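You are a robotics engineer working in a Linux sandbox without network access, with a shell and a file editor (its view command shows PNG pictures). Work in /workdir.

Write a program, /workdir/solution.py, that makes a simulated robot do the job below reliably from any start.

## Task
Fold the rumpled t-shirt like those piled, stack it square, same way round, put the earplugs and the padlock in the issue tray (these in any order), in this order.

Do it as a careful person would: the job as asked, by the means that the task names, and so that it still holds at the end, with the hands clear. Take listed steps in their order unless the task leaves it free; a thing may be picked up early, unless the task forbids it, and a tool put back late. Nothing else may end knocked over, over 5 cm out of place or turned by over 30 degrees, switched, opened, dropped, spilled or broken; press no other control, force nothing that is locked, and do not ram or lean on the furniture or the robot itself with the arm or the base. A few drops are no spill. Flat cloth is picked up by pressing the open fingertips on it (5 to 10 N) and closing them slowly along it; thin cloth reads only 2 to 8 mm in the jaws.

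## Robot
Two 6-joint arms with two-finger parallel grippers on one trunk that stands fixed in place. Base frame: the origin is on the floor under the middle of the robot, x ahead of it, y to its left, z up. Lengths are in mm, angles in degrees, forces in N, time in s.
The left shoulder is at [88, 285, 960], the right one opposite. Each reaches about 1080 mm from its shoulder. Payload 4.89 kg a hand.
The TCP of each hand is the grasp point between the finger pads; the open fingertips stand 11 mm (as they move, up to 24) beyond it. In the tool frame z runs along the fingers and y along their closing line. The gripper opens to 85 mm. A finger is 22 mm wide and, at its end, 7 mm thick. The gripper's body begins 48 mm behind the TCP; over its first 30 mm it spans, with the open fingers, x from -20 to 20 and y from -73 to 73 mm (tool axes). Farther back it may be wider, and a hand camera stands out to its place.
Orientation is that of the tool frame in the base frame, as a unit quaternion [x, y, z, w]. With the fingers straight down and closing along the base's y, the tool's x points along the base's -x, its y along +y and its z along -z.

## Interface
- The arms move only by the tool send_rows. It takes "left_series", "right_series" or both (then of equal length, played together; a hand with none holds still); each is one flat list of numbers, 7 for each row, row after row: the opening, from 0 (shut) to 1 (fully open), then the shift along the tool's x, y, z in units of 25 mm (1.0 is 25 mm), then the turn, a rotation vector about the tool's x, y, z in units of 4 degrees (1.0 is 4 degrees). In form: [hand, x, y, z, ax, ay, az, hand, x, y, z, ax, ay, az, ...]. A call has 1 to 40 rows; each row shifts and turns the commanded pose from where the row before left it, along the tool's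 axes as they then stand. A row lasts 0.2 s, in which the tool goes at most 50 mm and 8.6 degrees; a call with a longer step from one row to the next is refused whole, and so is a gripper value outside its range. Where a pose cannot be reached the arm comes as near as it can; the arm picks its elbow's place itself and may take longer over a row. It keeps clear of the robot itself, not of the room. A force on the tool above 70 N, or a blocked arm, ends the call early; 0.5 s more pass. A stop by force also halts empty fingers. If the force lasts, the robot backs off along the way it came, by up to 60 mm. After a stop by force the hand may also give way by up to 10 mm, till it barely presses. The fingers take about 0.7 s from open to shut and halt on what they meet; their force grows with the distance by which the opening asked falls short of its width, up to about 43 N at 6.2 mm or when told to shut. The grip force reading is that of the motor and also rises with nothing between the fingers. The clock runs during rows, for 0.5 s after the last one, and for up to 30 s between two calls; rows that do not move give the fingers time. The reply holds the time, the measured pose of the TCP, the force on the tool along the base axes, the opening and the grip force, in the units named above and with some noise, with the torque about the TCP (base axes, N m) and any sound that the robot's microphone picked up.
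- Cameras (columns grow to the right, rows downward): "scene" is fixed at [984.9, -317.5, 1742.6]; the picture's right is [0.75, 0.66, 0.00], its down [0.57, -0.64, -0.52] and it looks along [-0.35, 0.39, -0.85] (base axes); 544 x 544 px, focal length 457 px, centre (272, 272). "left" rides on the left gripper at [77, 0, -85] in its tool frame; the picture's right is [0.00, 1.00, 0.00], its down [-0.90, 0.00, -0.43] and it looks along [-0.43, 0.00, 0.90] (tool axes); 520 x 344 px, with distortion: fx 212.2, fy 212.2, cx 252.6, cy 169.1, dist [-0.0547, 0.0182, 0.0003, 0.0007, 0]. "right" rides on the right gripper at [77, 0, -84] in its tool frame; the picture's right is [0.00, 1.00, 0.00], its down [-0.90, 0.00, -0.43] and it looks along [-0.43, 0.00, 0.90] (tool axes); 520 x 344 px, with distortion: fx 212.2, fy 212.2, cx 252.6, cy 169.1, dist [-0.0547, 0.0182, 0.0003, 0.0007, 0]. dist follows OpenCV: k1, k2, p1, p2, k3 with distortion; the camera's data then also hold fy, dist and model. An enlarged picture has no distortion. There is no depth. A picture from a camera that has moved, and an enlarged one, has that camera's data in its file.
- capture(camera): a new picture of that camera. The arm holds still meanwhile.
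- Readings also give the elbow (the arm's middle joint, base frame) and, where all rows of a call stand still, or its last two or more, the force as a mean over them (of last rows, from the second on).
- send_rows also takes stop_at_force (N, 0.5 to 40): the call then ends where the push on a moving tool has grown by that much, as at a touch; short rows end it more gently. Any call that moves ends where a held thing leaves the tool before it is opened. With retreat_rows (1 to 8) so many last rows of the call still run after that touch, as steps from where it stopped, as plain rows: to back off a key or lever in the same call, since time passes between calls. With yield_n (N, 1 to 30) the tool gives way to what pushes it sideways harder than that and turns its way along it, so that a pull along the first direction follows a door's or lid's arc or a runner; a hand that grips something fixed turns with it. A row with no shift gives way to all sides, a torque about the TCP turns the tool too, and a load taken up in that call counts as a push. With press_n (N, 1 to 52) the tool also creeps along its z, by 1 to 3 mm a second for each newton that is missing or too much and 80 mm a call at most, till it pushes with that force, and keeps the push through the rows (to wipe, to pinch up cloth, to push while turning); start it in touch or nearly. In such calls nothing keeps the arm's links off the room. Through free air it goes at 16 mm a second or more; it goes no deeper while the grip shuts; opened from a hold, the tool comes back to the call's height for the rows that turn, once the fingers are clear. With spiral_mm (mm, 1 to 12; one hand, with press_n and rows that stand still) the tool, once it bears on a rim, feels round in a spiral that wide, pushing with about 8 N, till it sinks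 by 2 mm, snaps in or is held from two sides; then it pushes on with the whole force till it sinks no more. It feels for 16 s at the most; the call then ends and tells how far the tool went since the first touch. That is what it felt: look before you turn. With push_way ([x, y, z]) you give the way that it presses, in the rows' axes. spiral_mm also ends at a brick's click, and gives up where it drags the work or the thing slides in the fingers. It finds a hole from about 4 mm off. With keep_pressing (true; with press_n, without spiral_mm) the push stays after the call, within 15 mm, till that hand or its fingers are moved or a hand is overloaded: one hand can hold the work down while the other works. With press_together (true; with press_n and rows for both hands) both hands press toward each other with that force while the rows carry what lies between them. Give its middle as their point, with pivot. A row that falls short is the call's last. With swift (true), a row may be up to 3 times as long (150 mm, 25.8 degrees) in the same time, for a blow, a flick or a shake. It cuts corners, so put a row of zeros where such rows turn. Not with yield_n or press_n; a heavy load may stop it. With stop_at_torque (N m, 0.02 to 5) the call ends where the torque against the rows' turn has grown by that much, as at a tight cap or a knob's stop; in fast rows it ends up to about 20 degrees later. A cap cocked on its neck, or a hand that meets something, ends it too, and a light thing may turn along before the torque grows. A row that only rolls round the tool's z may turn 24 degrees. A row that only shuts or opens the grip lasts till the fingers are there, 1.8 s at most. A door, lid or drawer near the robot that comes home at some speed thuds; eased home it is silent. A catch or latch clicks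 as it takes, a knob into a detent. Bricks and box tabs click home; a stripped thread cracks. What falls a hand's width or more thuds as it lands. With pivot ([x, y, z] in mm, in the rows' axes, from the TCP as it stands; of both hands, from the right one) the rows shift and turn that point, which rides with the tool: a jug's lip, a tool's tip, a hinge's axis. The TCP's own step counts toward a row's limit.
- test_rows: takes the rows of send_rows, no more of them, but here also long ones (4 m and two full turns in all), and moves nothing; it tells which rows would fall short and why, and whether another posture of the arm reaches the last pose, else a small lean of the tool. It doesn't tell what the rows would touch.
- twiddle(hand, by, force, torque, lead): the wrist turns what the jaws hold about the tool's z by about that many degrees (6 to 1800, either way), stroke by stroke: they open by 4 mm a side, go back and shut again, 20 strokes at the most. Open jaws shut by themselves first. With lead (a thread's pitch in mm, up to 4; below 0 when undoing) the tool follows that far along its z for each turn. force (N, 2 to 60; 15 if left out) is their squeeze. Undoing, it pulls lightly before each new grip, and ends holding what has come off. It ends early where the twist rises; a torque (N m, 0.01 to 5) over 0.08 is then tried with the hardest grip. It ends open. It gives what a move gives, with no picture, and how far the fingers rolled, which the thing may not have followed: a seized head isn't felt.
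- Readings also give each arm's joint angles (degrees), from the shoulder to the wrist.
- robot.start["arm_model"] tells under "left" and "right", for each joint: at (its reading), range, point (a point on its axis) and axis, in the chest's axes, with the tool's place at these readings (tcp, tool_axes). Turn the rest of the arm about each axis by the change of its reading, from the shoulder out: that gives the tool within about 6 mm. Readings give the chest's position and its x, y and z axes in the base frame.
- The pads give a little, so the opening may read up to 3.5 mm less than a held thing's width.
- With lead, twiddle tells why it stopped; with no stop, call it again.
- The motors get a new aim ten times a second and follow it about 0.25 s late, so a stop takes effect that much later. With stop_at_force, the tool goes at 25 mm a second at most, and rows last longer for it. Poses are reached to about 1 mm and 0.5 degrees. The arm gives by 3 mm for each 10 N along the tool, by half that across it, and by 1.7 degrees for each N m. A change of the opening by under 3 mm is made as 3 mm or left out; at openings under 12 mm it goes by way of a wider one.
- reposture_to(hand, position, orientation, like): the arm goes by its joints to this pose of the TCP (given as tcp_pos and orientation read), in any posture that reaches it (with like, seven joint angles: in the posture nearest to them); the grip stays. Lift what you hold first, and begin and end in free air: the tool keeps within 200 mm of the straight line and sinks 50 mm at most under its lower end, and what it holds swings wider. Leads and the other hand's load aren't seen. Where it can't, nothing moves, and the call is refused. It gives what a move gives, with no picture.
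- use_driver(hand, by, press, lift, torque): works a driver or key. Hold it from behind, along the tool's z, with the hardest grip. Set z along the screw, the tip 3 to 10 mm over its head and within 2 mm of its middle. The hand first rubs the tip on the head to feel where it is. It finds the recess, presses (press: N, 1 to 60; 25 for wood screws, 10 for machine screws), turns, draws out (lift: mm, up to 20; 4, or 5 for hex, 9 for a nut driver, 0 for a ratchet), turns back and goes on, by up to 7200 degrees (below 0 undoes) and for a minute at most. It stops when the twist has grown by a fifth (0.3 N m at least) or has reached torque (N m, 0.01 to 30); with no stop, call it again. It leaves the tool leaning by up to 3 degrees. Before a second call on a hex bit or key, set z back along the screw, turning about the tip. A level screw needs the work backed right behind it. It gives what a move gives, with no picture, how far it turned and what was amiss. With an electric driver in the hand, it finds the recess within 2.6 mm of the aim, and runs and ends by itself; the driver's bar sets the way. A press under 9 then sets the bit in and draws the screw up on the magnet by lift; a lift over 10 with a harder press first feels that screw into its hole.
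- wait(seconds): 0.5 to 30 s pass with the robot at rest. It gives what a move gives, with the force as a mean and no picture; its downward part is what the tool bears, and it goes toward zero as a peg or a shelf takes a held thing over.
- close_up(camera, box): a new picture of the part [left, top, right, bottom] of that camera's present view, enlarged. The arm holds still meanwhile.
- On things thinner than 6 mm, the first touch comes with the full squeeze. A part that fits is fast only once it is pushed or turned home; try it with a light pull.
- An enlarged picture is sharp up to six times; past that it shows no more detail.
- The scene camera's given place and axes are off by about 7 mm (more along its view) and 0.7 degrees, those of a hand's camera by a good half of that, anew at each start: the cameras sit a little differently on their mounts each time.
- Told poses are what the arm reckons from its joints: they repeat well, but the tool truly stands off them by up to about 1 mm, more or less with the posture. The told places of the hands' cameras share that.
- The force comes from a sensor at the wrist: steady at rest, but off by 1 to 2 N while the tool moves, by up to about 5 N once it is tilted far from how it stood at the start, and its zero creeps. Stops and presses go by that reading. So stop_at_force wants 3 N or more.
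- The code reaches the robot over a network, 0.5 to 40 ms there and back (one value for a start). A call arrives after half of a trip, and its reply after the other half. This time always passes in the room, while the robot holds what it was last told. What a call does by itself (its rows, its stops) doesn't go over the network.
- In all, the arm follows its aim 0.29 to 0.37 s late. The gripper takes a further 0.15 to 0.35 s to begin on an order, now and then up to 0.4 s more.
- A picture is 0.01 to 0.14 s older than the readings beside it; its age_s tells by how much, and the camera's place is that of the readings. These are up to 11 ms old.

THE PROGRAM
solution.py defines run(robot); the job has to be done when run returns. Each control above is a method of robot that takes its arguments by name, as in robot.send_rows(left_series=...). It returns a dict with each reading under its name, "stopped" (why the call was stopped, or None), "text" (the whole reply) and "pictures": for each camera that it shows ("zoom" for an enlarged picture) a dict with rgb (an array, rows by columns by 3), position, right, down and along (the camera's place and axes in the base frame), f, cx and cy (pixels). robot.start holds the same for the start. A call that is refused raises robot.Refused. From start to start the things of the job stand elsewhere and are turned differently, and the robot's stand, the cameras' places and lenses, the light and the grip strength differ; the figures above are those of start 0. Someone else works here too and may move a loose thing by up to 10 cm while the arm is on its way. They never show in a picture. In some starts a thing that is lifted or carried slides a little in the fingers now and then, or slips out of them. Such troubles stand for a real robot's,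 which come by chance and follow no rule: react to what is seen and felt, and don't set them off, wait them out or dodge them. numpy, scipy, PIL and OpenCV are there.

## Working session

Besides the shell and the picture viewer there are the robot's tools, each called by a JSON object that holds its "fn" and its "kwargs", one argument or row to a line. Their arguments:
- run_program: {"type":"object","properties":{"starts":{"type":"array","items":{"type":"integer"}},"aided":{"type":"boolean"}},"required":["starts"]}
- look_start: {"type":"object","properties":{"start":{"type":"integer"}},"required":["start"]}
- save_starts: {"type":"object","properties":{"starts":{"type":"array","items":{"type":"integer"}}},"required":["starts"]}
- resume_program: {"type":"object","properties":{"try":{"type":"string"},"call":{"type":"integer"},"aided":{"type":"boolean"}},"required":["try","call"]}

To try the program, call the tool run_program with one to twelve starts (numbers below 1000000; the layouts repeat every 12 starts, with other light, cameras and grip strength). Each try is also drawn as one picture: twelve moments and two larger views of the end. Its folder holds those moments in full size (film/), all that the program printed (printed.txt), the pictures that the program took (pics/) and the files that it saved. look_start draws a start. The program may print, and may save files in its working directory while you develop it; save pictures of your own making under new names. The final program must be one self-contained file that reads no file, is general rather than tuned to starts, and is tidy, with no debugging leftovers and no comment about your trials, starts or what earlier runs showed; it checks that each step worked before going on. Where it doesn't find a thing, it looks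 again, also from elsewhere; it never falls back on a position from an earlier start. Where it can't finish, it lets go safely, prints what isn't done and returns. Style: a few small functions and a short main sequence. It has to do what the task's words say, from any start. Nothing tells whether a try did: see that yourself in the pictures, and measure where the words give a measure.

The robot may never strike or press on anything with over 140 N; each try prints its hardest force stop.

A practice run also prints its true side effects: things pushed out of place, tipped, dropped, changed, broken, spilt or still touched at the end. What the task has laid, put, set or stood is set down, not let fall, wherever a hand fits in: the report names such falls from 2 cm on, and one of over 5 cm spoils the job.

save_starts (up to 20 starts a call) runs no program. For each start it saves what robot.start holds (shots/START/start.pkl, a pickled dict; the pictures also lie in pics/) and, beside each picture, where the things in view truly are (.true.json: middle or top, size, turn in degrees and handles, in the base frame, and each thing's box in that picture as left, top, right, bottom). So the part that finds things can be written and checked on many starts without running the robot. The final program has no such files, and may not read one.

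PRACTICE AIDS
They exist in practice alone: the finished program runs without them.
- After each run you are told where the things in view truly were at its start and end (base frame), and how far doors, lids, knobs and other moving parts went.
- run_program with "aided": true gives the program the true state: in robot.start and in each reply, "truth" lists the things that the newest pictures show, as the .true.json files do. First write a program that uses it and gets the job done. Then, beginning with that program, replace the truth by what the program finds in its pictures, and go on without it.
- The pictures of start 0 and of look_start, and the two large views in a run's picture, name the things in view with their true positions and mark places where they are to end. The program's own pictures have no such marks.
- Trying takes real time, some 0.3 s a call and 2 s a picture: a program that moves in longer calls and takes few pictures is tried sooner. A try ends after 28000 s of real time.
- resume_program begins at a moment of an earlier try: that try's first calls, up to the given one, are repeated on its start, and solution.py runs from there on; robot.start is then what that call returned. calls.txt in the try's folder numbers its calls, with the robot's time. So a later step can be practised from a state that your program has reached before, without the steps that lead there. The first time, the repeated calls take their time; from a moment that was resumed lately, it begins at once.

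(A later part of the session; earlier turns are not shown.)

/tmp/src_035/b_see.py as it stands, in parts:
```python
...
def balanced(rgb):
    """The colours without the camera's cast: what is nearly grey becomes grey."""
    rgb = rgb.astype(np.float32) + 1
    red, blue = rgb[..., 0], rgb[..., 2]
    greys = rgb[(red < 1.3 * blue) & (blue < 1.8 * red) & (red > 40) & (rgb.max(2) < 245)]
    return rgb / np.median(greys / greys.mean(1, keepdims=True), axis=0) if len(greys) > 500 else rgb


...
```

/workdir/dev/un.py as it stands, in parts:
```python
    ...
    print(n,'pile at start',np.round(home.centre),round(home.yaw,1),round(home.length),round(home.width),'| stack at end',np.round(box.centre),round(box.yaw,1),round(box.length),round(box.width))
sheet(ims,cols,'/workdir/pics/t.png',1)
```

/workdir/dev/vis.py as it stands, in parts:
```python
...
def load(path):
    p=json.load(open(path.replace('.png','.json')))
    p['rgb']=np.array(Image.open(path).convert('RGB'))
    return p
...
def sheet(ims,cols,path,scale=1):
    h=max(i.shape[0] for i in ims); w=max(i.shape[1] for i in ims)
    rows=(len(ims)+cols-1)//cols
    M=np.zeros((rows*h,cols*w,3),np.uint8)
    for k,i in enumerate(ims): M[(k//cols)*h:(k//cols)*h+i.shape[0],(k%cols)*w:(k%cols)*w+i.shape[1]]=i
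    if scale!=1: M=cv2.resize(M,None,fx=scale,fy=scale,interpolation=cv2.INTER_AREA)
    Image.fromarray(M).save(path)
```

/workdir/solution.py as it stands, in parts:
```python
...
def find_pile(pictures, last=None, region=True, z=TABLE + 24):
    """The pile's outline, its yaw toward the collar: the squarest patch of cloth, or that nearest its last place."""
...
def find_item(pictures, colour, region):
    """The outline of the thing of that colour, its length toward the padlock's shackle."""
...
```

View /workdir/pics/e035.png

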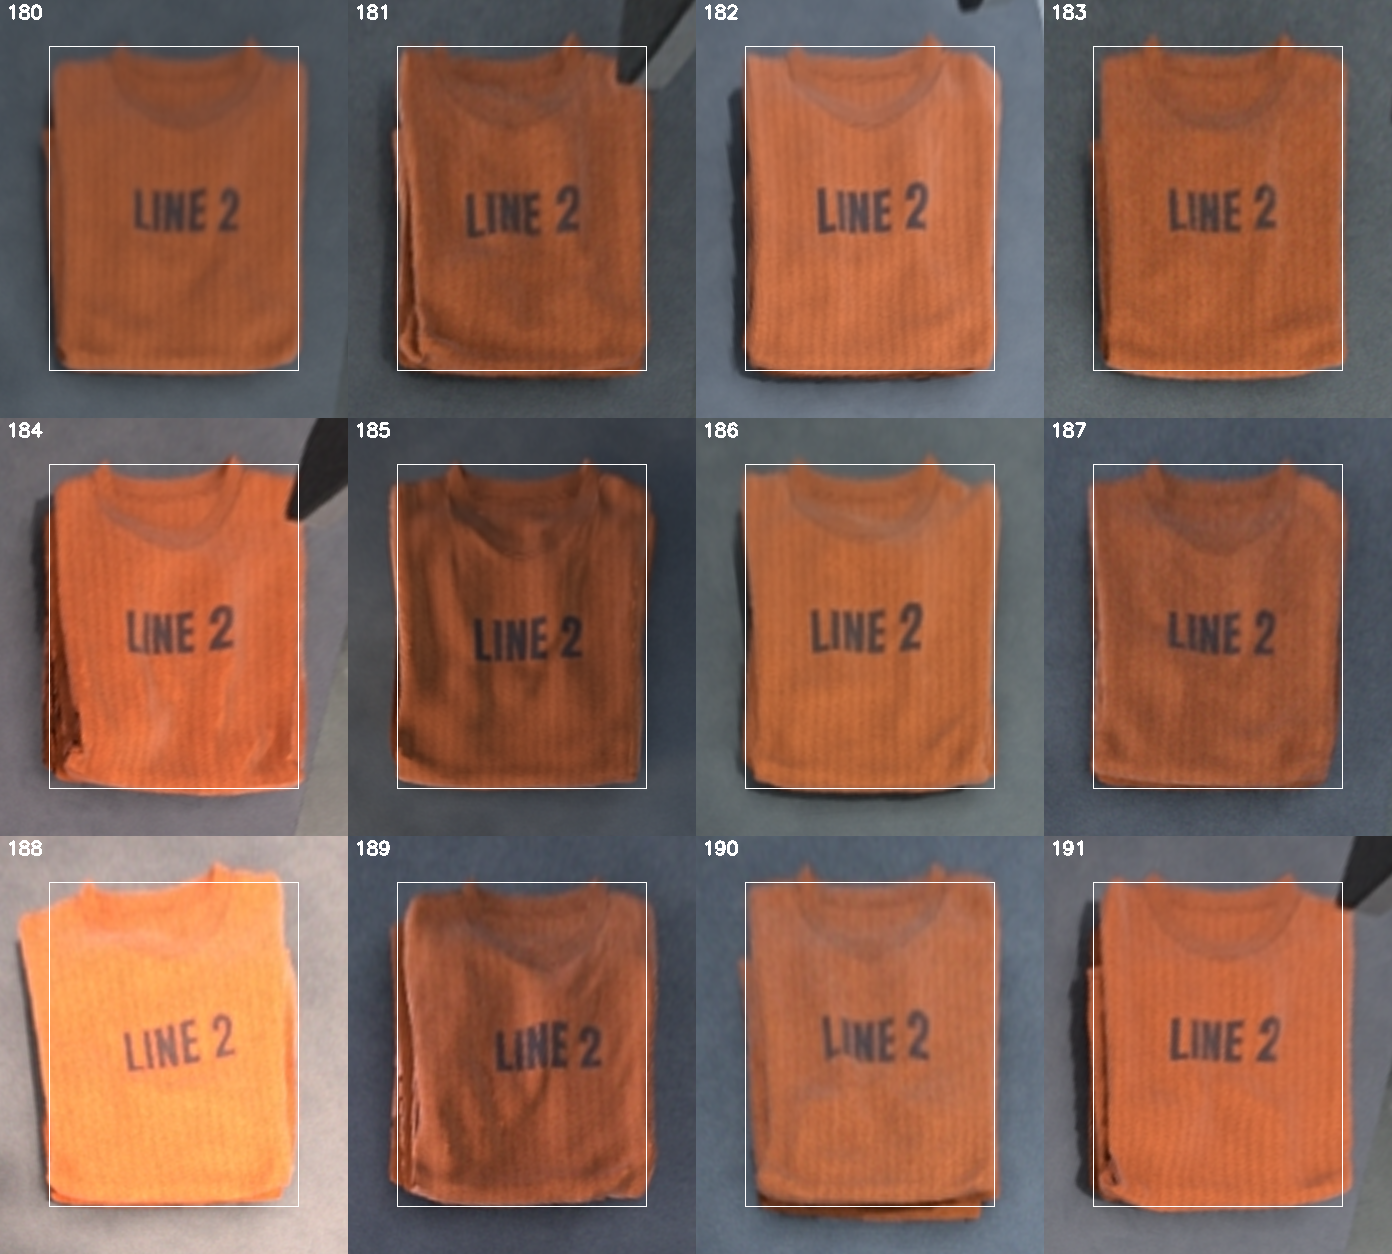

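```bash
cd /workdir && cat dev/vis.py; cat > /tmp/o188.py <<'E'
import sys,glob,os,re; sys.path.insert(0,'/workdir/dev'); sys.path.insert(0,'/workdir')
from vis import *
import solution as S
def arr(p): return {k:(np.array(v,float) if isinstance(v,list) else v) for k,v in p.items()}
d='/workdir/runs/035_start188'
for f in sorted(glob.glob(d+'/pics/*right.png')):
    p=arr(load(f)); rgb=p['rgb']
    b=S.find_item([p],'yellow',np.ones_like(S.X,bool)); pl=S.find_pile([p])
    print(os.path.basename(f),np.round(p['position']),'clip %.2f'%(rgb.max(2)>=250).mean(), 'ear',None if b is None else (np.round(b.centre),round(b.length),round(b.width)),'pile',None if pl is None else (np.round(pl.centre),round(pl.length),round(pl.width)))
E
python3 /tmp/o188.py
```

```text
import numpy as np, cv2, json, pickle
from PIL import Image
def load(path):
    p=json.load(open(path.replace('.png','.json')))
    p['rgb']=np.array(Image.open(path).convert('RGB'))
    return p
def project(p,P):
    P=np.asarray(P,float)-np.asarray(p['position'])
    z=P@np.asarray(p['along']); z=np.where(z>1,z,np.nan)
    x=P@np.asarray(p['right'])/z; y=P@np.asarray(p['down'])/z
    if p.get('dist') is not None:
        k1,k2,p1,p2,k3=p['dist']; r2=x*x+y*y
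        r2=np.where(r2<3.5,r2,np.nan)
        k=1+k1*r2+k2*r2*r2+k3*r2**3
        x,y=x*k+2*p1*x*y+p2*(r2+2*x*x), y*k+p1*(r2+2*y*y)+2*p2*x*y
    return np.stack([p['cx']+p['f']*x,p['cy']+p.get('fy',p['f'])*y],-1)
def ortho(p,z=740,x0=300,x1=1600,y0=-1000,y1=1000,s=2.0):
    # picture: up = +x, left = +y
    xs=np.arange(x1,x0,-s); ys=np.arange(y1,y0,-s)
    X,Y=np.meshgrid(xs,ys,indexing='ij')
    uv=np.nan_to_num(project(p,np.stack([X,Y,np.full_like(X,z)],-1)),nan=-9).astype(np.float32)
    return cv2.remap(p['rgb'],uv[...,0]-.5,uv[...,1]-.5,cv2.INTER_CUBIC)
def grid(im,x0=300,x1=1600,y0=-1000,y1=1000,s=2.0,step=100):
    im=np.ascontiguousarray(im)
    for x in range(int(np.ceil(x0/step))*step,int(x1),step):
        r=int((x1-x)/s); 
        cv2.putText(im,str(x),(0,r+4),0,.35,(255,255,0),1)
        for y in range(int(np.ceil(y0/step))*step,int(y1),step):
            cv2.drawMarker(im,(int((y1-y)/s),r),(255,255,255),cv2.MARKER_CROSS,5,1)
    for y in range(int(np.ceil(y0/step))*step,int(y1),step):
        cv2.putText(im,str(y),(int((y1-y)/s)-12,10),0,.35,(255,255,0),1)
    return im
def sheet(ims,cols,path,scale=1):
    h=max(i.shape[0] for i in ims); w=max(i.shape[1] for i in ims)
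    rows=(len(ims)+cols-1)//cols
    M=np.zeros((rows*h,cols*w,3),np.uint8)
    for k,i in enumerate(ims): M[(k//cols)*h:(k//cols)*h+i.shape[0],(k%cols)*w:(k%cols)*w+i.shape[1]]=i
    if scale!=1: M=cv2.resize(M,None,fx=scale,fy=scale,interpolation=cv2.INTER_AREA)
    Image.fromarray(M).save(path)
000_right.png [ 559. -319. 1077.] clip 0.23 ear (array([ 657., -259.]), 69, 51) pile (array([ 888., -379.]), 362, 294)
003_right.png [ 605. -331. 1333.] clip 0.27 ear (array([ 650., -258.]), 68, 39) pile (array([ 888., -376.]), 360, 294)
006_right.png [ 607. -330. 1332.] clip 0.21 ear (array([ 656., -257.]), 69, 48) pile (array([ 888., -376.]), 360, 294)
010_right.png [ 605. -330. 1333.] clip 0.33 ear (array([ 654., -237.]), 43, 41) pile None
013_right.png [ 604. -332. 1332.] clip 0.35 ear (array([ 753., -494.]), 72, 41) pile None
016_right.png [ 606. -330. 1333.] clip 0.22 ear (array([ 656., -257.]), 69, 48) pile (array([ 888., -376.]), 360, 294)
019_right.png [ 606. -330. 1334.] clip 0.24 ear (array([ 653., -257.]), 68, 48) pile (array([ 888., -376.]), 360, 294)
023_right.png [ 605. -331. 1333.] clip 0.25 ear (array([ 653., -257.]), 68, 48) pile (array([ 888., -376.]), 360, 294)
025_right.png [ 652. -336. 1014.] clip 0.20 ear (array([ 660., -271.]), 68, 45) pile None
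027_right.png [ 674. -349.  954.] clip 0.22 ear (array([ 660., -272.]), 72, 46) pile None
041_right.png [ 604. -331. 1333.] clip 0.27 ear None pile (array([ 887., -374.]), 360, 293)
044_right.png [ 606. -212. 1333.] clip 0.22 ear (array([ 604., -529.]), 62, 18) pile (array([ 888., -377.]), 361, 290)
047_right.png [ 605. -331. 1332.] clip 0.28 ear None pile (array([ 888., -376.]), 360, 294)
051_right.png [ 606. -209. 1333.] clip 0.23 ear (array([ 605., -529.]), 60, 18) pile (array([ 888., -376.]), 360, 290)
054_right.png [ 605. -450. 1332.] clip 0.27 ear None pile (array([ 888., -376.]), 361, 296)
058_right.png [ 606. -332. 1332.] clip 0.19 ear None pile (array([ 888., -377.]), 360, 294)
060_right.png [ 624. -429. 1016.] clip 0.22 ear None pile None
062_right.png [ 631. -456.  955.] clip 0.22 ear None pile None
076_right.png [ 608. -332. 1333.] clip 0.24 ear None pile (array([ 888., -376.]), 360, 294)
079_right.png [ 605. -211. 1333.] clip 0.24 ear None pile (array([ 888., -378.]), 358, 290)
082_right.png [ 606. -330. 1332.] clip 0.28 ear None pile (array([ 887., -375.]), 359, 294)
094_right.png [ 605. -331. 1333.] clip 0.22 ear None pile (array([ 888., -377.]), 360, 294)
097_right.png [ 605. -378. 1332.] clip 0.28 ear None pile (array([ 888., -377.]), 361, 294)
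105_right.png [ 607. -562. 1328.] clip 0.31 ear None pile None
109_right.png [ 605. -445. 1333.] clip 0.29 ear None pile None
112_right.png [ 606. -686. 1332.] clip 0.25 ear (array([ 604., -550.]), 66, 50) pile (array([ 890., -545.]), 361, 296)
120_right.png [ 606. -564. 1330.] clip 0.34 ear (array([ 758., -680.]), 70, 34) pile None
123_right.png [ 605. -446. 1332.] clip 0.25 ear None pile (array([ 889., -558.]), 360, 290)
126_right.png [ 607. -201. 1333.] clip 0.25 ear (array([ 747., -698.]), 56, 29) pile None
134_right.png [571. 138. 985.] clip 0.27 ear None pile None
149_right.png [ 610. -230. 1329.] clip 0.25 ear None pile (array([ 888., -561.]), 359, 291)
158_right.png [ 606. -228. 1330.] clip 0.40 ear (array([ 734., -520.]), 57, 38) pile None
173_right.png [ 605. -231. 1333.] clip 0.28 ear None pile (array([722.,  90.]), 658, 342)
189_right.png [ 606. -231. 1335.] clip 0.31 ear None pile (array([727.,  95.]), 645, 374)
198_right.png [ 606. -231. 1334.] clip 0.37 ear (array([ 993., -700.]), 40, 35) pile (array([727.,  13.]), 639, 364)
201_right.png [ 606. -232. 1332.] clip 0.31 ear None pile (array([727.,  12.]), 641, 369)
217_right.png [ 604. -161. 1331.] clip 0.38 ear (array([ 941., -562.]), 54, 53) pile (array([698., 104.]), 678, 334)
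232_right.png [ 603. -161. 1332.] clip 0.29 ear (array([ 604., -528.]), 62, 19) pile (array([723.,  90.]), 685, 284)
246_right.png [ 604. -327. 1333.] clip 0.31 ear None pile (array([715., 180.]), 387, 286)
249_right.png [ 606. -209. 1333.] clip 0.25 ear None pile (array([714., 182.]), 387, 286)
252_right.png [ 607. -453. 1332.] clip 0.32 ear None pile None
257_right.png [ 606. -330. 1333.] clip 0.29 ear None pile (array([716., 180.]), 388, 287)
260_right.png [ 605. -211. 1333.] clip 0.26 ear (array([ 743., -696.]), 52, 26) pile (array([714., 181.]), 385, 287)
263_right.png [ 606. -332. 1332.] clip 0.26 ear None pile (array([715., 180.]), 386, 286)
266_right.png [ 606. -210. 1333.] clip 0.22 ear (array([ 604., -530.]), 62, 18) pile (array([714., 181.]), 384, 287)
270_right.png [ 604. -330. 1332.] clip 0.22 ear None pile (array([ 889., -562.]), 360, 290)
273_right.png [ 606. -213. 1333.] clip 0.25 ear (array([ 748., -694.]), 42, 19) pile (array([714., 181.]), 384, 287)
276_right.png [ 606. -329. 1333.] clip 0.32 ear (array([ 758., -686.]), 74, 40) pile (array([715., 180.]), 388, 286)
278_right.png [ 683. -707. 1015.] clip 0.20 ear (array([ 606., -556.]), 58, 54) pile (array([ 887., -556.]), 361, 301)
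280_right.png [ 528. -557.  956.] clip 0.14 ear (array([ 605., -554.]), 68, 46) pile None
291_right.png [ 605. -328. 1332.] clip 0.28 ear None pile (array([715., 180.]), 387, 286)
294_right.png [ 606. -211. 1333.] clip 0.24 ear (array([ 601., -526.]), 60, 18) pile (array([714., 181.]), 384, 287)
297_right.png [ 606. -332. 1334.] clip 0.32 ear (array([ 746., -691.]), 54, 20) pile (array([714., 179.]), 386, 286)
300_right.png [ 606. -212. 1332.] clip 0.30 ear None pile (array([715., 181.]), 385, 286)
303_right.png [ 606. -331. 1333.] clip 0.27 ear None pile (array([714., 180.]), 387, 286)
306_right.png [ 605. -210. 1333.] clip 0.27 ear (array([ 756., -690.]), 78, 43) pile (array([714., 181.]), 385, 287)
308_right.png [ 597. -528. 1013.] clip 0.17 ear None pile None
311_right.png [ 527. -486.  952.] clip 0.14 ear None pile None
313_right.png [ 524. -476.  952.] clip 0.14 ear None pile None
323_right.png [ 606. -326. 1332.] clip 0.27 ear None pile (array([715., 181.]), 386, 286)
326_right.png [ 605. -212. 1334.] clip 0.21 ear None pile (array([714., 181.]), 384, 287)
329_right.png [ 605. -100. 1332.] clip 0.17 ear (array([ 602., -526.]), 62, 22) pile (array([714., 182.]), 382, 287)
333_right.png [ 607. -560. 1333.] clip 0.25 ear None pile (array([ 889., -558.]), 360, 290)
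340_right.png [ 604. -252. 1334.] clip 0.21 ear None pile (array([ 860., -258.]), 362, 294)
350_right.png [ 608. -216. 1335.] clip 0.27 ear (array([ 601., -526.]), 60, 18) pile (array([ 721., -202.]), 366, 288)
362_right.png [ 607. -212. 1330.] clip 0.28 ear (array([ 602., -526.]), 62, 18) pile (array([ 730., -216.]), 406, 317)
372_right.png [ 611. -247. 1328.] clip 0.24 ear None pile (array([ 894., -241.]), 401, 315)
380_right.png [ 603. -377. 1332.] clip 0.29 ear None pile None
384_right.png [ 605. -257. 1332.] clip 0.19 ear None pile (array([ 904., -371.]), 402, 318)
387_right.png [ 605. -331. 1333.] clip 0.25 ear None pile (array([ 902., -368.]), 401, 315)
396_right.png [ 605. -330. 1333.] clip 0.29 ear None pile None
399_right.png [ 606. -331. 1333.] clip 0.21 ear None pile (array([ 903., -367.]), 403, 316)
402_right.png [ 604. -331. 1333.] clip 0.22 ear None pile (array([ 903., -368.]), 402, 316)
405_right.png [ 607. -209. 1333.] clip 0.29 ear None pile None
408_right.png [ 606. -450. 1332.] clip 0.23 ear None pile (array([ 903., -361.]), 403, 319)
414_right.png [ 605. -331. 1333.] clip 0.24 ear None pile (array([ 903., -367.]), 403, 316)
417_right.png [ 605. -331. 1333.] clip 0.22 ear None pile (array([ 903., -367.]), 402, 316)
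420_right.png [ 606. -330. 1333.] clip 0.18 ear None pile (array([ 903., -368.]), 403, 317)
423_right.png [ 606. -211. 1334.] clip 0.25 ear (array([ 602., -526.]), 62, 18) pile (array([ 905., -372.]), 401, 317)
426_right.png [ 606. -331. 1332.] clip 0.27 ear None pile (array([ 904., -367.]), 402, 315)
429_right.png [ 605. -212. 1333.] clip 0.18 ear (array([ 602., -527.]), 62, 19) pile (array([ 904., -372.]), 401, 318)
431_right.png [ 524. -525. 1015.] clip 0.16 ear None pile None
434_right.png [ 605. -330. 1333.] clip 0.28 ear None pile (array([ 904., -363.]), 400, 309)
437_right.png [ 605. -212. 1333.] clip 0.27 ear (array([ 602., -526.]), 62, 18) pile None
439_right.png [ 523. -524.  955.] clip 0.12 ear (array([ 600., -544.]), 64, 31) pile None
441_right.png [ 521. -546.  955.] clip 0.15 ear (array([ 600., -551.]), 62, 44) pile None
452_right.png [ 605. -330. 1333.] clip 0.22 ear (array([727.,  35.]), 72, 48) pile (array([ 903., -367.]), 402, 316)
455_right.png [ 605. -330. 1333.] clip 0.21 ear (array([725.,  36.]), 74, 48) pile (array([ 903., -367.]), 402, 316)
458_right.png [ 606. -330. 1333.] clip 0.21 ear (array([726.,  36.]), 74, 46) pile (array([ 904., -367.]), 402, 317)
461_right.png [ 605. -330. 1333.] clip 0.25 ear (array([726.,  36.]), 74, 46) pile (array([ 903., -367.]), 403, 316)
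464_right.png [ 604. -213. 1333.] clip 0.26 ear (array([727.,  35.]), 72, 48) pile (array([ 904., -372.]), 401, 317)
467_right.png [ 606. -331. 1333.] clip 0.28 ear (array([726.,  36.]), 74, 46) pile None
470_right.png [ 606. -210. 1333.] clip 0.24 ear (array([727.,  34.]), 70, 48) pile (array([ 904., -373.]), 399, 317)
472_right.png [ 525. -453. 1014.] clip 0.17 ear None pile None
475_right.png [ 525. -472.  954.] clip 0.15 ear None pile None
485_right.png [ 605. -330. 1332.] clip 0.20 ear (array([726.,  36.]), 74, 46) pile (array([ 903., -367.]), 403, 317)
488_right.png [ 607. -331. 1333.] clip 0.27 ear (array([726.,  36.]), 74, 46) pile None
491_right.png [ 604. -331. 1333.] clip 0.26 ear (array([726.,  36.]), 74, 46) pile (array([ 904., -367.]), 402, 316)
501_right.png [ 606. -331. 1333.] clip 0.28 ear (array([859., 460.]), 89, 49) pile None
504_right.png [ 605. -332. 1333.] clip 0.29 ear (array([859., 460.]), 89, 50) pile None
```

```bash
cd /workdir && cat > /tmp/o188b.py <<'E'
import sys,glob,os,re; sys.path.insert(0,'/workdir/dev'); sys.path.insert(0,'/workdir')
from vis import *
d='/workdir/runs/035_start188/pics/'
ims=[]
for n in ('013','041','044','060','278','280','308','431','441'):
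    im=np.ascontiguousarray(load(d+n+'_right.png')['rgb']); cv2.putText(im,n,(6,18),0,.6,(0,0,255),2); ims.append(im)
sheet(ims,3,'/workdir/pics/t.png',1)
E
python3 /tmp/o188b.py
```

```text
(no output)
```

View /workdir/pics/t.png

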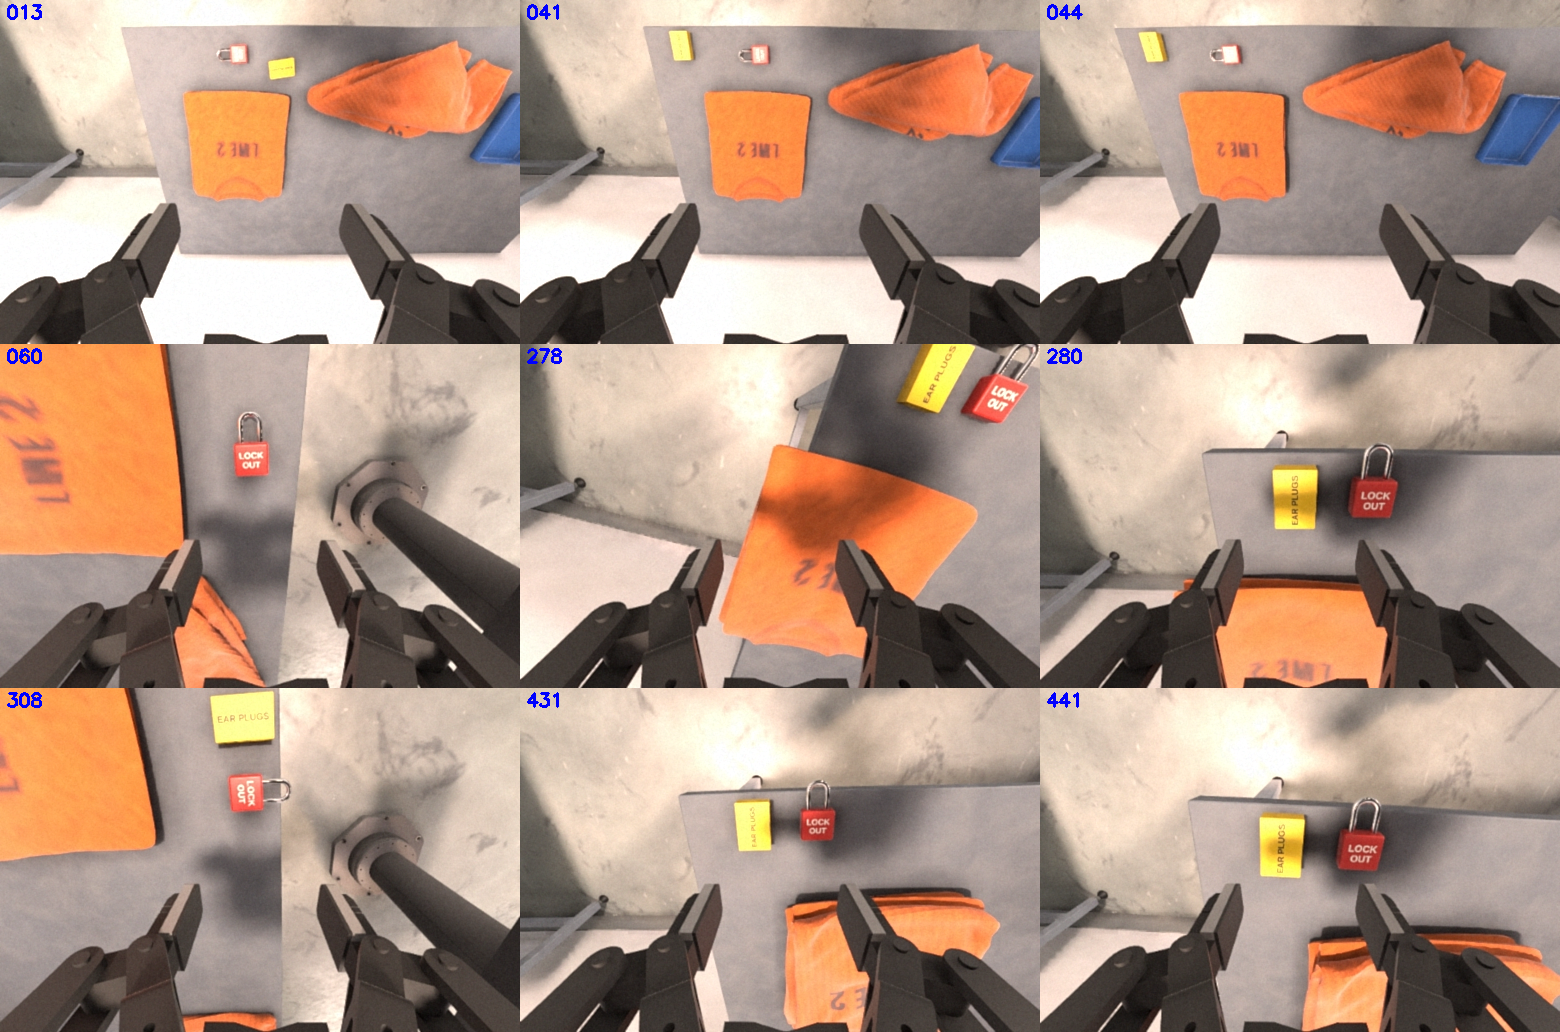

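```bash
cd /workdir && cat > /tmp/o188c.py <<'E'
import sys,glob,os,re; sys.path.insert(0,'/workdir/dev'); sys.path.insert(0,'/workdir')
from vis import *
import solution as S
d='/workdir/runs/035_start188/pics/'
pts={'013':[('pile',240,120),('pile',240,170),('ear',281,63),('heap',400,90),('lock',238,50),('lock',238,56),('table',350,180)],
'041':[('pile',240,120),('ear',160,40),('lock',240,50),('table',350,180)],
'044':[('pile',190,120),('ear',110,40),('lock',188,52),('table',350,180)],
'060':[('pile',100,80),('lock',240,128),('table',250,50)],
'308':[('pile',80,80),('ear',243,12),('lock',238,116),('table',220,150)],
'431':[('pile',330,250),('ear',222,135),('lock',297,150),('table',400,150)]}
for n,L in pts.items():
    rgb=load(d+n+'_right.png')['rgb']; b=S.balanced(rgb)
    print(n,'gain',np.round(b[100,100]/(rgb[100,100]+1.),3))
    for name,c,r in L:
        raw=rgb[r-1:r+2,c-1:c+2].reshape(-1,3).mean(0); v=b[r-1:r+2,c-1:c+2].reshape(-1,3).mean(0)
        print('   ',name,np.round(raw),np.round(v),'hue %.2f sat %.2f'%((v[1]-v[2])/(v[0]-v[2]+1e-6),(v[0]-v[2])/v[0]))
E
python3 /tmp/o188c.py; ls shots | wc -l; ls runs | wc -l; du -sh runs; nproc; cat build.sh; cat src/b_see.py | head -60
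```

```text
013 gain [0.93  1.018 1.062]
    pile [255. 165.  79.] [238. 169.  85.] hue 0.55 sat 0.64
    pile [254. 164.  79.] [237. 168.  85.] hue 0.55 sat 0.64
    ear [255. 254. 101.] [238. 260. 108.] hue 1.17 sat 0.55
    heap [246. 121.  74.] [230. 124.  79.] hue 0.30 sat 0.66
    lock [253. 252. 241.] [236. 257. 257.] hue -0.02 sat -0.09
    lock [255. 254. 245.] [238. 259. 262.] hue 0.09 sat -0.10
    table [167. 155. 152.] [156. 159. 162.] hue 0.56 sat -0.04
041 gain [0.927 1.017 1.067]
    pile [252. 147.  68.] [235. 150.  73.] hue 0.48 sat 0.69
    ear [253. 252. 140.] [236. 257. 150.] hue 1.25 sat 0.36
    lock [250. 233. 210.] [233. 238. 225.] hue 1.70 sat 0.03
    table [151. 139. 138.] [141. 143. 148.] hue 0.73 sat -0.05
044 gain [0.927 1.018 1.065]
    pile [254. 140.  66.] [236. 144.  72.] hue 0.44 sat 0.70
    ear [250. 244. 125.] [233. 250. 134.] hue 1.17 sat 0.42
    lock [254. 254. 250.] [236. 260. 267.] hue 0.25 sat -0.13
    table [145. 134. 133.] [135. 138. 143.] hue 0.66 sat -0.06
060 gain [0.918 1.016 1.086]
    pile [255. 156.  77.] [235. 160.  84.] hue 0.50 sat 0.64
    lock [254.  79.  67.] [234.  81.  74.] hue 0.04 sat 0.68
    table [195. 177. 170.] [180. 181. 185.] hue 0.79 sat -0.03
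308 gain [0.919 1.016 1.085]
    pile [253. 160.  79.] [233. 163.  86.] hue 0.52 sat 0.63
    ear [253. 255. 154.] [234. 260. 168.] hue 1.39 sat 0.28
    lock [253. 101.  87.] [233. 104.  95.] hue 0.06 sat 0.59
    table [181. 166. 161.] [167. 170. 175.] hue 0.68 sat -0.05
431 gain [0.917 1.013 1.088]
    pile [71. 60. 57.] [66. 62. 63.] hue -0.30 sat 0.04
    ear [254. 254. 143.] [234. 258. 156.] hue 1.31 sat 0.33
    lock [161.  48.  42.] [149.  50.  47.] hue 0.03 sat 0.68
    table [163. 150. 146.] [150. 153. 160.] hue 0.74 sat -0.06
12
229
5.0G	runs
2
#!/bin/bash
cd /workdir; for f in src/a_geo.py src/b_see.py src/c_move.py src/d_things.py src/e_shirt.py; do python3 -c "import sys;print(open('$f').read().strip()+'\n\n')"; done > /tmp/body.py
if [ "$1" = final ]; then grep -v '#dev$' /tmp/body.py | python3 -c "import sys;print(sys.stdin.read().strip())" > solution.py; else cat /tmp/body.py $1 src/z_dev.py > solution.py; fi
python3 -m py_compile solution.py && wc -l solution.py
# ---------------------------------------------------------------- seeing

CELL = 2
GRID = np.stack(np.meshgrid(np.arange(440, 1400, CELL), np.arange(-900, 960, CELL), indexing="ij"), -1).astype(float)
X, Y = GRID[..., 0], GRID[..., 1]


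def balanced(rgb):
    """The colours without the camera's cast: what is nearly grey becomes grey."""
    rgb = rgb.astype(np.float32) + 1
    red, blue = rgb[..., 0], rgb[..., 2]
    greys = rgb[(red < 1.3 * blue) & (blue < 1.8 * red) & (red > 40) & (rgb.max(2) < 245)]
    return rgb / np.median(greys / greys.mean(1, keepdims=True), axis=0) if len(greys) > 500 else rgb


def top_view(picture, z):
    """The picture laid onto the level plane at height z; zero where it does not see."""
    rays = np.dstack([GRID, np.full_like(X, z)]) - picture["position"]
    depth = np.maximum(rays @ picture["along"], 1)
    x, y = rays @ picture["right"] / depth, rays @ picture["down"] / depth
    if picture.get("dist") is not None:
        k1, k2, p1, p2, k3 = picture["dist"]
        r2 = np.minimum(x * x + y * y, 4)
        k = 1 + k1 * r2 + k2 * r2 ** 2 + k3 * r2 ** 3
        x, y = x * k + 2 * p1 * x * y + p2 * (r2 + 2 * x * x), y * k + p1 * (r2 + 2 * y * y) + 2 * p2 * x * y
    column = picture["cx"] - 0.5 + picture["f"] * x
    row = picture["cy"] - 0.5 + picture.get("fy", picture["f"]) * y
    return cv2.remap(balanced(picture["rgb"]), column.astype(np.float32), row.astype(np.float32), cv2.INTER_LINEAR)


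def mosaic(pictures, z):
    """One top view in which each place is taken from the camera nearest to it."""
    views = np.array([top_view(p, z) for p in pictures], np.float32)
    nearest = np.argmin([abs(Y - p["position"][1]) for p in pictures], axis=0)
    return cv2.GaussianBlur(np.take_along_axis(views, nearest[None, ..., None], 0)[0], (0, 0), 0.8)


def coloured(view, colour):
    red, green, blue = np.moveaxis(view, 2, 0)
    if colour == "blue":
        return (blue - red > 0.3 * blue + 4) & (blue - green > 0.15 * blue)
    low, high, least = {"red": (-0.4, 0.19, 0.16), "orange": (0.2, 0.52, 0.42), "yellow": (0.6, 1.15, 0.3)}[colour]
    warmth = red - blue
    return (warmth > least * red + 6) & (green - blue > low * warmth) & (green - blue < high * warmth)


def blobs(mask, least):
    """The patches of the mask that cover at least so many mm2, largest first."""
    labels, _ = ndimage.label(ndimage.binary_opening(mask, iterations=2))
    areas = np.bincount(labels.ravel())[1:] * CELL ** 2
    return [ndimage.binary_fill_holes(labels == i + 1) for i in np.argsort(-areas) if areas[i] >= least]


def box_of(mask, near=0.0):
    """The least rectangle round the mask, with the yaw of its longer side taken close to near."""
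    centre, (a, b), yaw = cv2.minAreaRect(GRID[mask].astype(np.float32))
    return Box(vec(centre), near + wrap(yaw + 90 * (b > a) - near), max(a, b) + CELL, min(a, b) + CELL)


def spanning(mask, box):
```

```bash
cd /workdir && cat > /tmp/surv.py <<'E'
import sys,glob,os,re; sys.path.insert(0,'/workdir/dev'); sys.path.insert(0,'/workdir')
from vis import *
import solution as S
def arr(p): return {k:(np.array(v,float) if isinstance(v,list) else v) for k,v in p.items()}
seen=set(); out=[]
for d in sorted(glob.glob('/workdir/runs/*_start*')):
    n=int(re.findall(r'\d+',d)[-1])
    if n in seen: continue
    R=sorted(glob.glob(d+'/pics/*right.png')); Lf=sorted(glob.glob(d+'/pics/*left.png'))
    if len(R)<2 or len(Lf)<2: continue
    seen.add(n)
    for h,f in (('L',Lf[1]),('R',R[1])):
        p=arr(load(f)); rgb=p['rgb']; b=S.balanced(rgb); r,g,bl=np.moveaxis(b,2,0)
        w=r-bl; hue=(g-bl)/np.maximum(w,1); sat=w/r
        m=(sat>.42)&(hue>.15)&(hue<.7)&(r>40); m=S.ndimage.binary_erosion(m,iterations=2)
        y=(sat>.25)&(hue>.7)&(hue<2)&(r>60); y=S.ndimage.binary_erosion(y,iterations=2)
        if m.sum()<300: continue
        gain=b[100,100]/(rgb[100,100]+1.)
        out.append((n,h,np.percentile(rgb[...,0][m],90),(rgb[...,0][m]>=250).mean(),*np.percentile(hue[m],(5,50,95)),np.percentile(sat[m],5),gain[0],gain[2],*( (np.median(hue[y]),np.median(sat[y]),np.median(rgb[...,0][y])) if y.sum()>30 else (0,0,0))))
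out.sort(key=lambda t:-t[2]-t[3])
print(len(out))
for t in out[:22]: print('%3d %s red90 %3.0f clip %.2f hue %.2f %.2f %.2f sat5 %.2f gain %.2f %.2f | yellow hue %.2f sat %.2f red %3.0f'%t)
A=np.array([t[2:] for t in out]); np.set_printoptions(precision=2,suppress=True,linewidth=150)
print('min',A.min(0)); print('med',np.median(A,0)); print('max',A.max(0))
Yl=A[A[:,8]>0][:,8:]; print('yellow',len(Yl),np.percentile(Yl,(0,2,50,98,100),axis=0))
E
python3 /tmp/surv.py
```

```text
374
188 R red90 255 clip 0.68 hue 0.28 0.36 0.50 sat5 0.57 gain 0.93 1.07 | yellow hue 1.16 sat 0.56 red 255
 63 L red90 255 clip 0.23 hue 0.28 0.30 0.33 sat5 0.59 gain 1.06 0.95 | yellow hue 0.78 sat 0.67 red 254
188 L red90 255 clip 0.23 hue 0.28 0.31 0.34 sat5 0.59 gain 1.02 0.99 | yellow hue 0.88 sat 0.63 red 255
 81 R red90 253 clip 0.24 hue 0.29 0.33 0.36 sat5 0.59 gain 1.11 0.92 | yellow hue 0.77 sat 0.51 red 255
 80 L red90 249 clip 0.09 hue 0.28 0.30 0.32 sat5 0.60 gain 0.99 1.00 | yellow hue 0.82 sat 0.68 red 254
143 L red90 240 clip 0.04 hue 0.27 0.30 0.32 sat5 0.59 gain 1.16 0.87 | yellow hue 0.78 sat 0.62 red 254
137 L red90 240 clip 0.02 hue 0.29 0.32 0.34 sat5 0.62 gain 0.97 1.02 | yellow hue 0.76 sat 0.70 red 206
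179 L red90 239 clip 0.03 hue 0.28 0.31 0.33 sat5 0.59 gain 1.06 0.95 | yellow hue 0.79 sat 0.66 red 253
 58 R red90 238 clip 0.05 hue 0.27 0.30 0.32 sat5 0.61 gain 1.03 0.97 | yellow hue 0.72 sat 0.86 red 249
169 L red90 238 clip 0.01 hue 0.28 0.31 0.33 sat5 0.57 gain 1.03 0.96 | yellow hue 0.82 sat 0.60 red 247
167 R red90 237 clip 0.05 hue 0.29 0.32 0.34 sat5 0.62 gain 1.02 0.98 | yellow hue 0.78 sat 0.74 red 250
184 R red90 237 clip 0.01 hue 0.27 0.31 0.33 sat5 0.62 gain 0.96 1.02 | yellow hue 0.79 sat 0.67 red 255
137 R red90 237 clip 0.00 hue 0.27 0.32 0.34 sat5 0.59 gain 0.94 1.05 | yellow hue 0.77 sat 0.74 red 195
167 L red90 236 clip 0.01 hue 0.28 0.31 0.33 sat5 0.60 gain 1.04 0.96 | yellow hue 0.76 sat 0.70 red 232
183 R red90 235 clip 0.04 hue 0.28 0.32 0.34 sat5 0.57 gain 1.04 0.98 | yellow hue 0.77 sat 0.72 red 210
185 L red90 235 clip 0.03 hue 0.27 0.30 0.33 sat5 0.64 gain 1.09 0.93 | yellow hue 0.72 sat 0.80 red 179
 34 L red90 234 clip 0.03 hue 0.27 0.30 0.33 sat5 0.61 gain 1.09 0.93 | yellow hue 0.75 sat 0.78 red 170
179 R red90 234 clip 0.00 hue 0.27 0.32 0.35 sat5 0.62 gain 0.99 1.01 | yellow hue 0.78 sat 0.72 red 245
 16 R red90 234 clip 0.00 hue 0.27 0.32 0.36 sat5 0.62 gain 0.99 1.02 | yellow hue 0.80 sat 0.63 red 253
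109 R red90 233 clip 0.00 hue 0.27 0.30 0.33 sat5 0.61 gain 1.10 0.93 | yellow hue 0.77 sat 0.69 red 254
 89 R red90 232 clip 0.00 hue 0.28 0.31 0.34 sat5 0.57 gain 1.07 0.94 | yellow hue 0.76 sat 0.73 red 189
125 L red90 230 clip 0.03 hue 0.28 0.30 0.32 sat5 0.62 gain 1.05 0.95 | yellow hue 0.75 sat 0.73 red 157
min [124.     0.     0.23   0.27   0.29   0.57   0.93   0.84   0.     0.     0.  ]
med [184.     0.     0.27   0.3    0.32   0.6    1.07   0.95   0.75   0.72 190.  ]
max [255.     0.68   0.29   0.36   0.5    0.64   1.24   1.07   1.16   0.86 255.  ]
yellow 361 [[  0.72   0.51  89.  ]
 [  0.72   0.62 128.  ]
 [  0.75   0.72 191.  ]
 [  0.81   0.79 254.  ]
 [  1.16   0.86 255.  ]]
```

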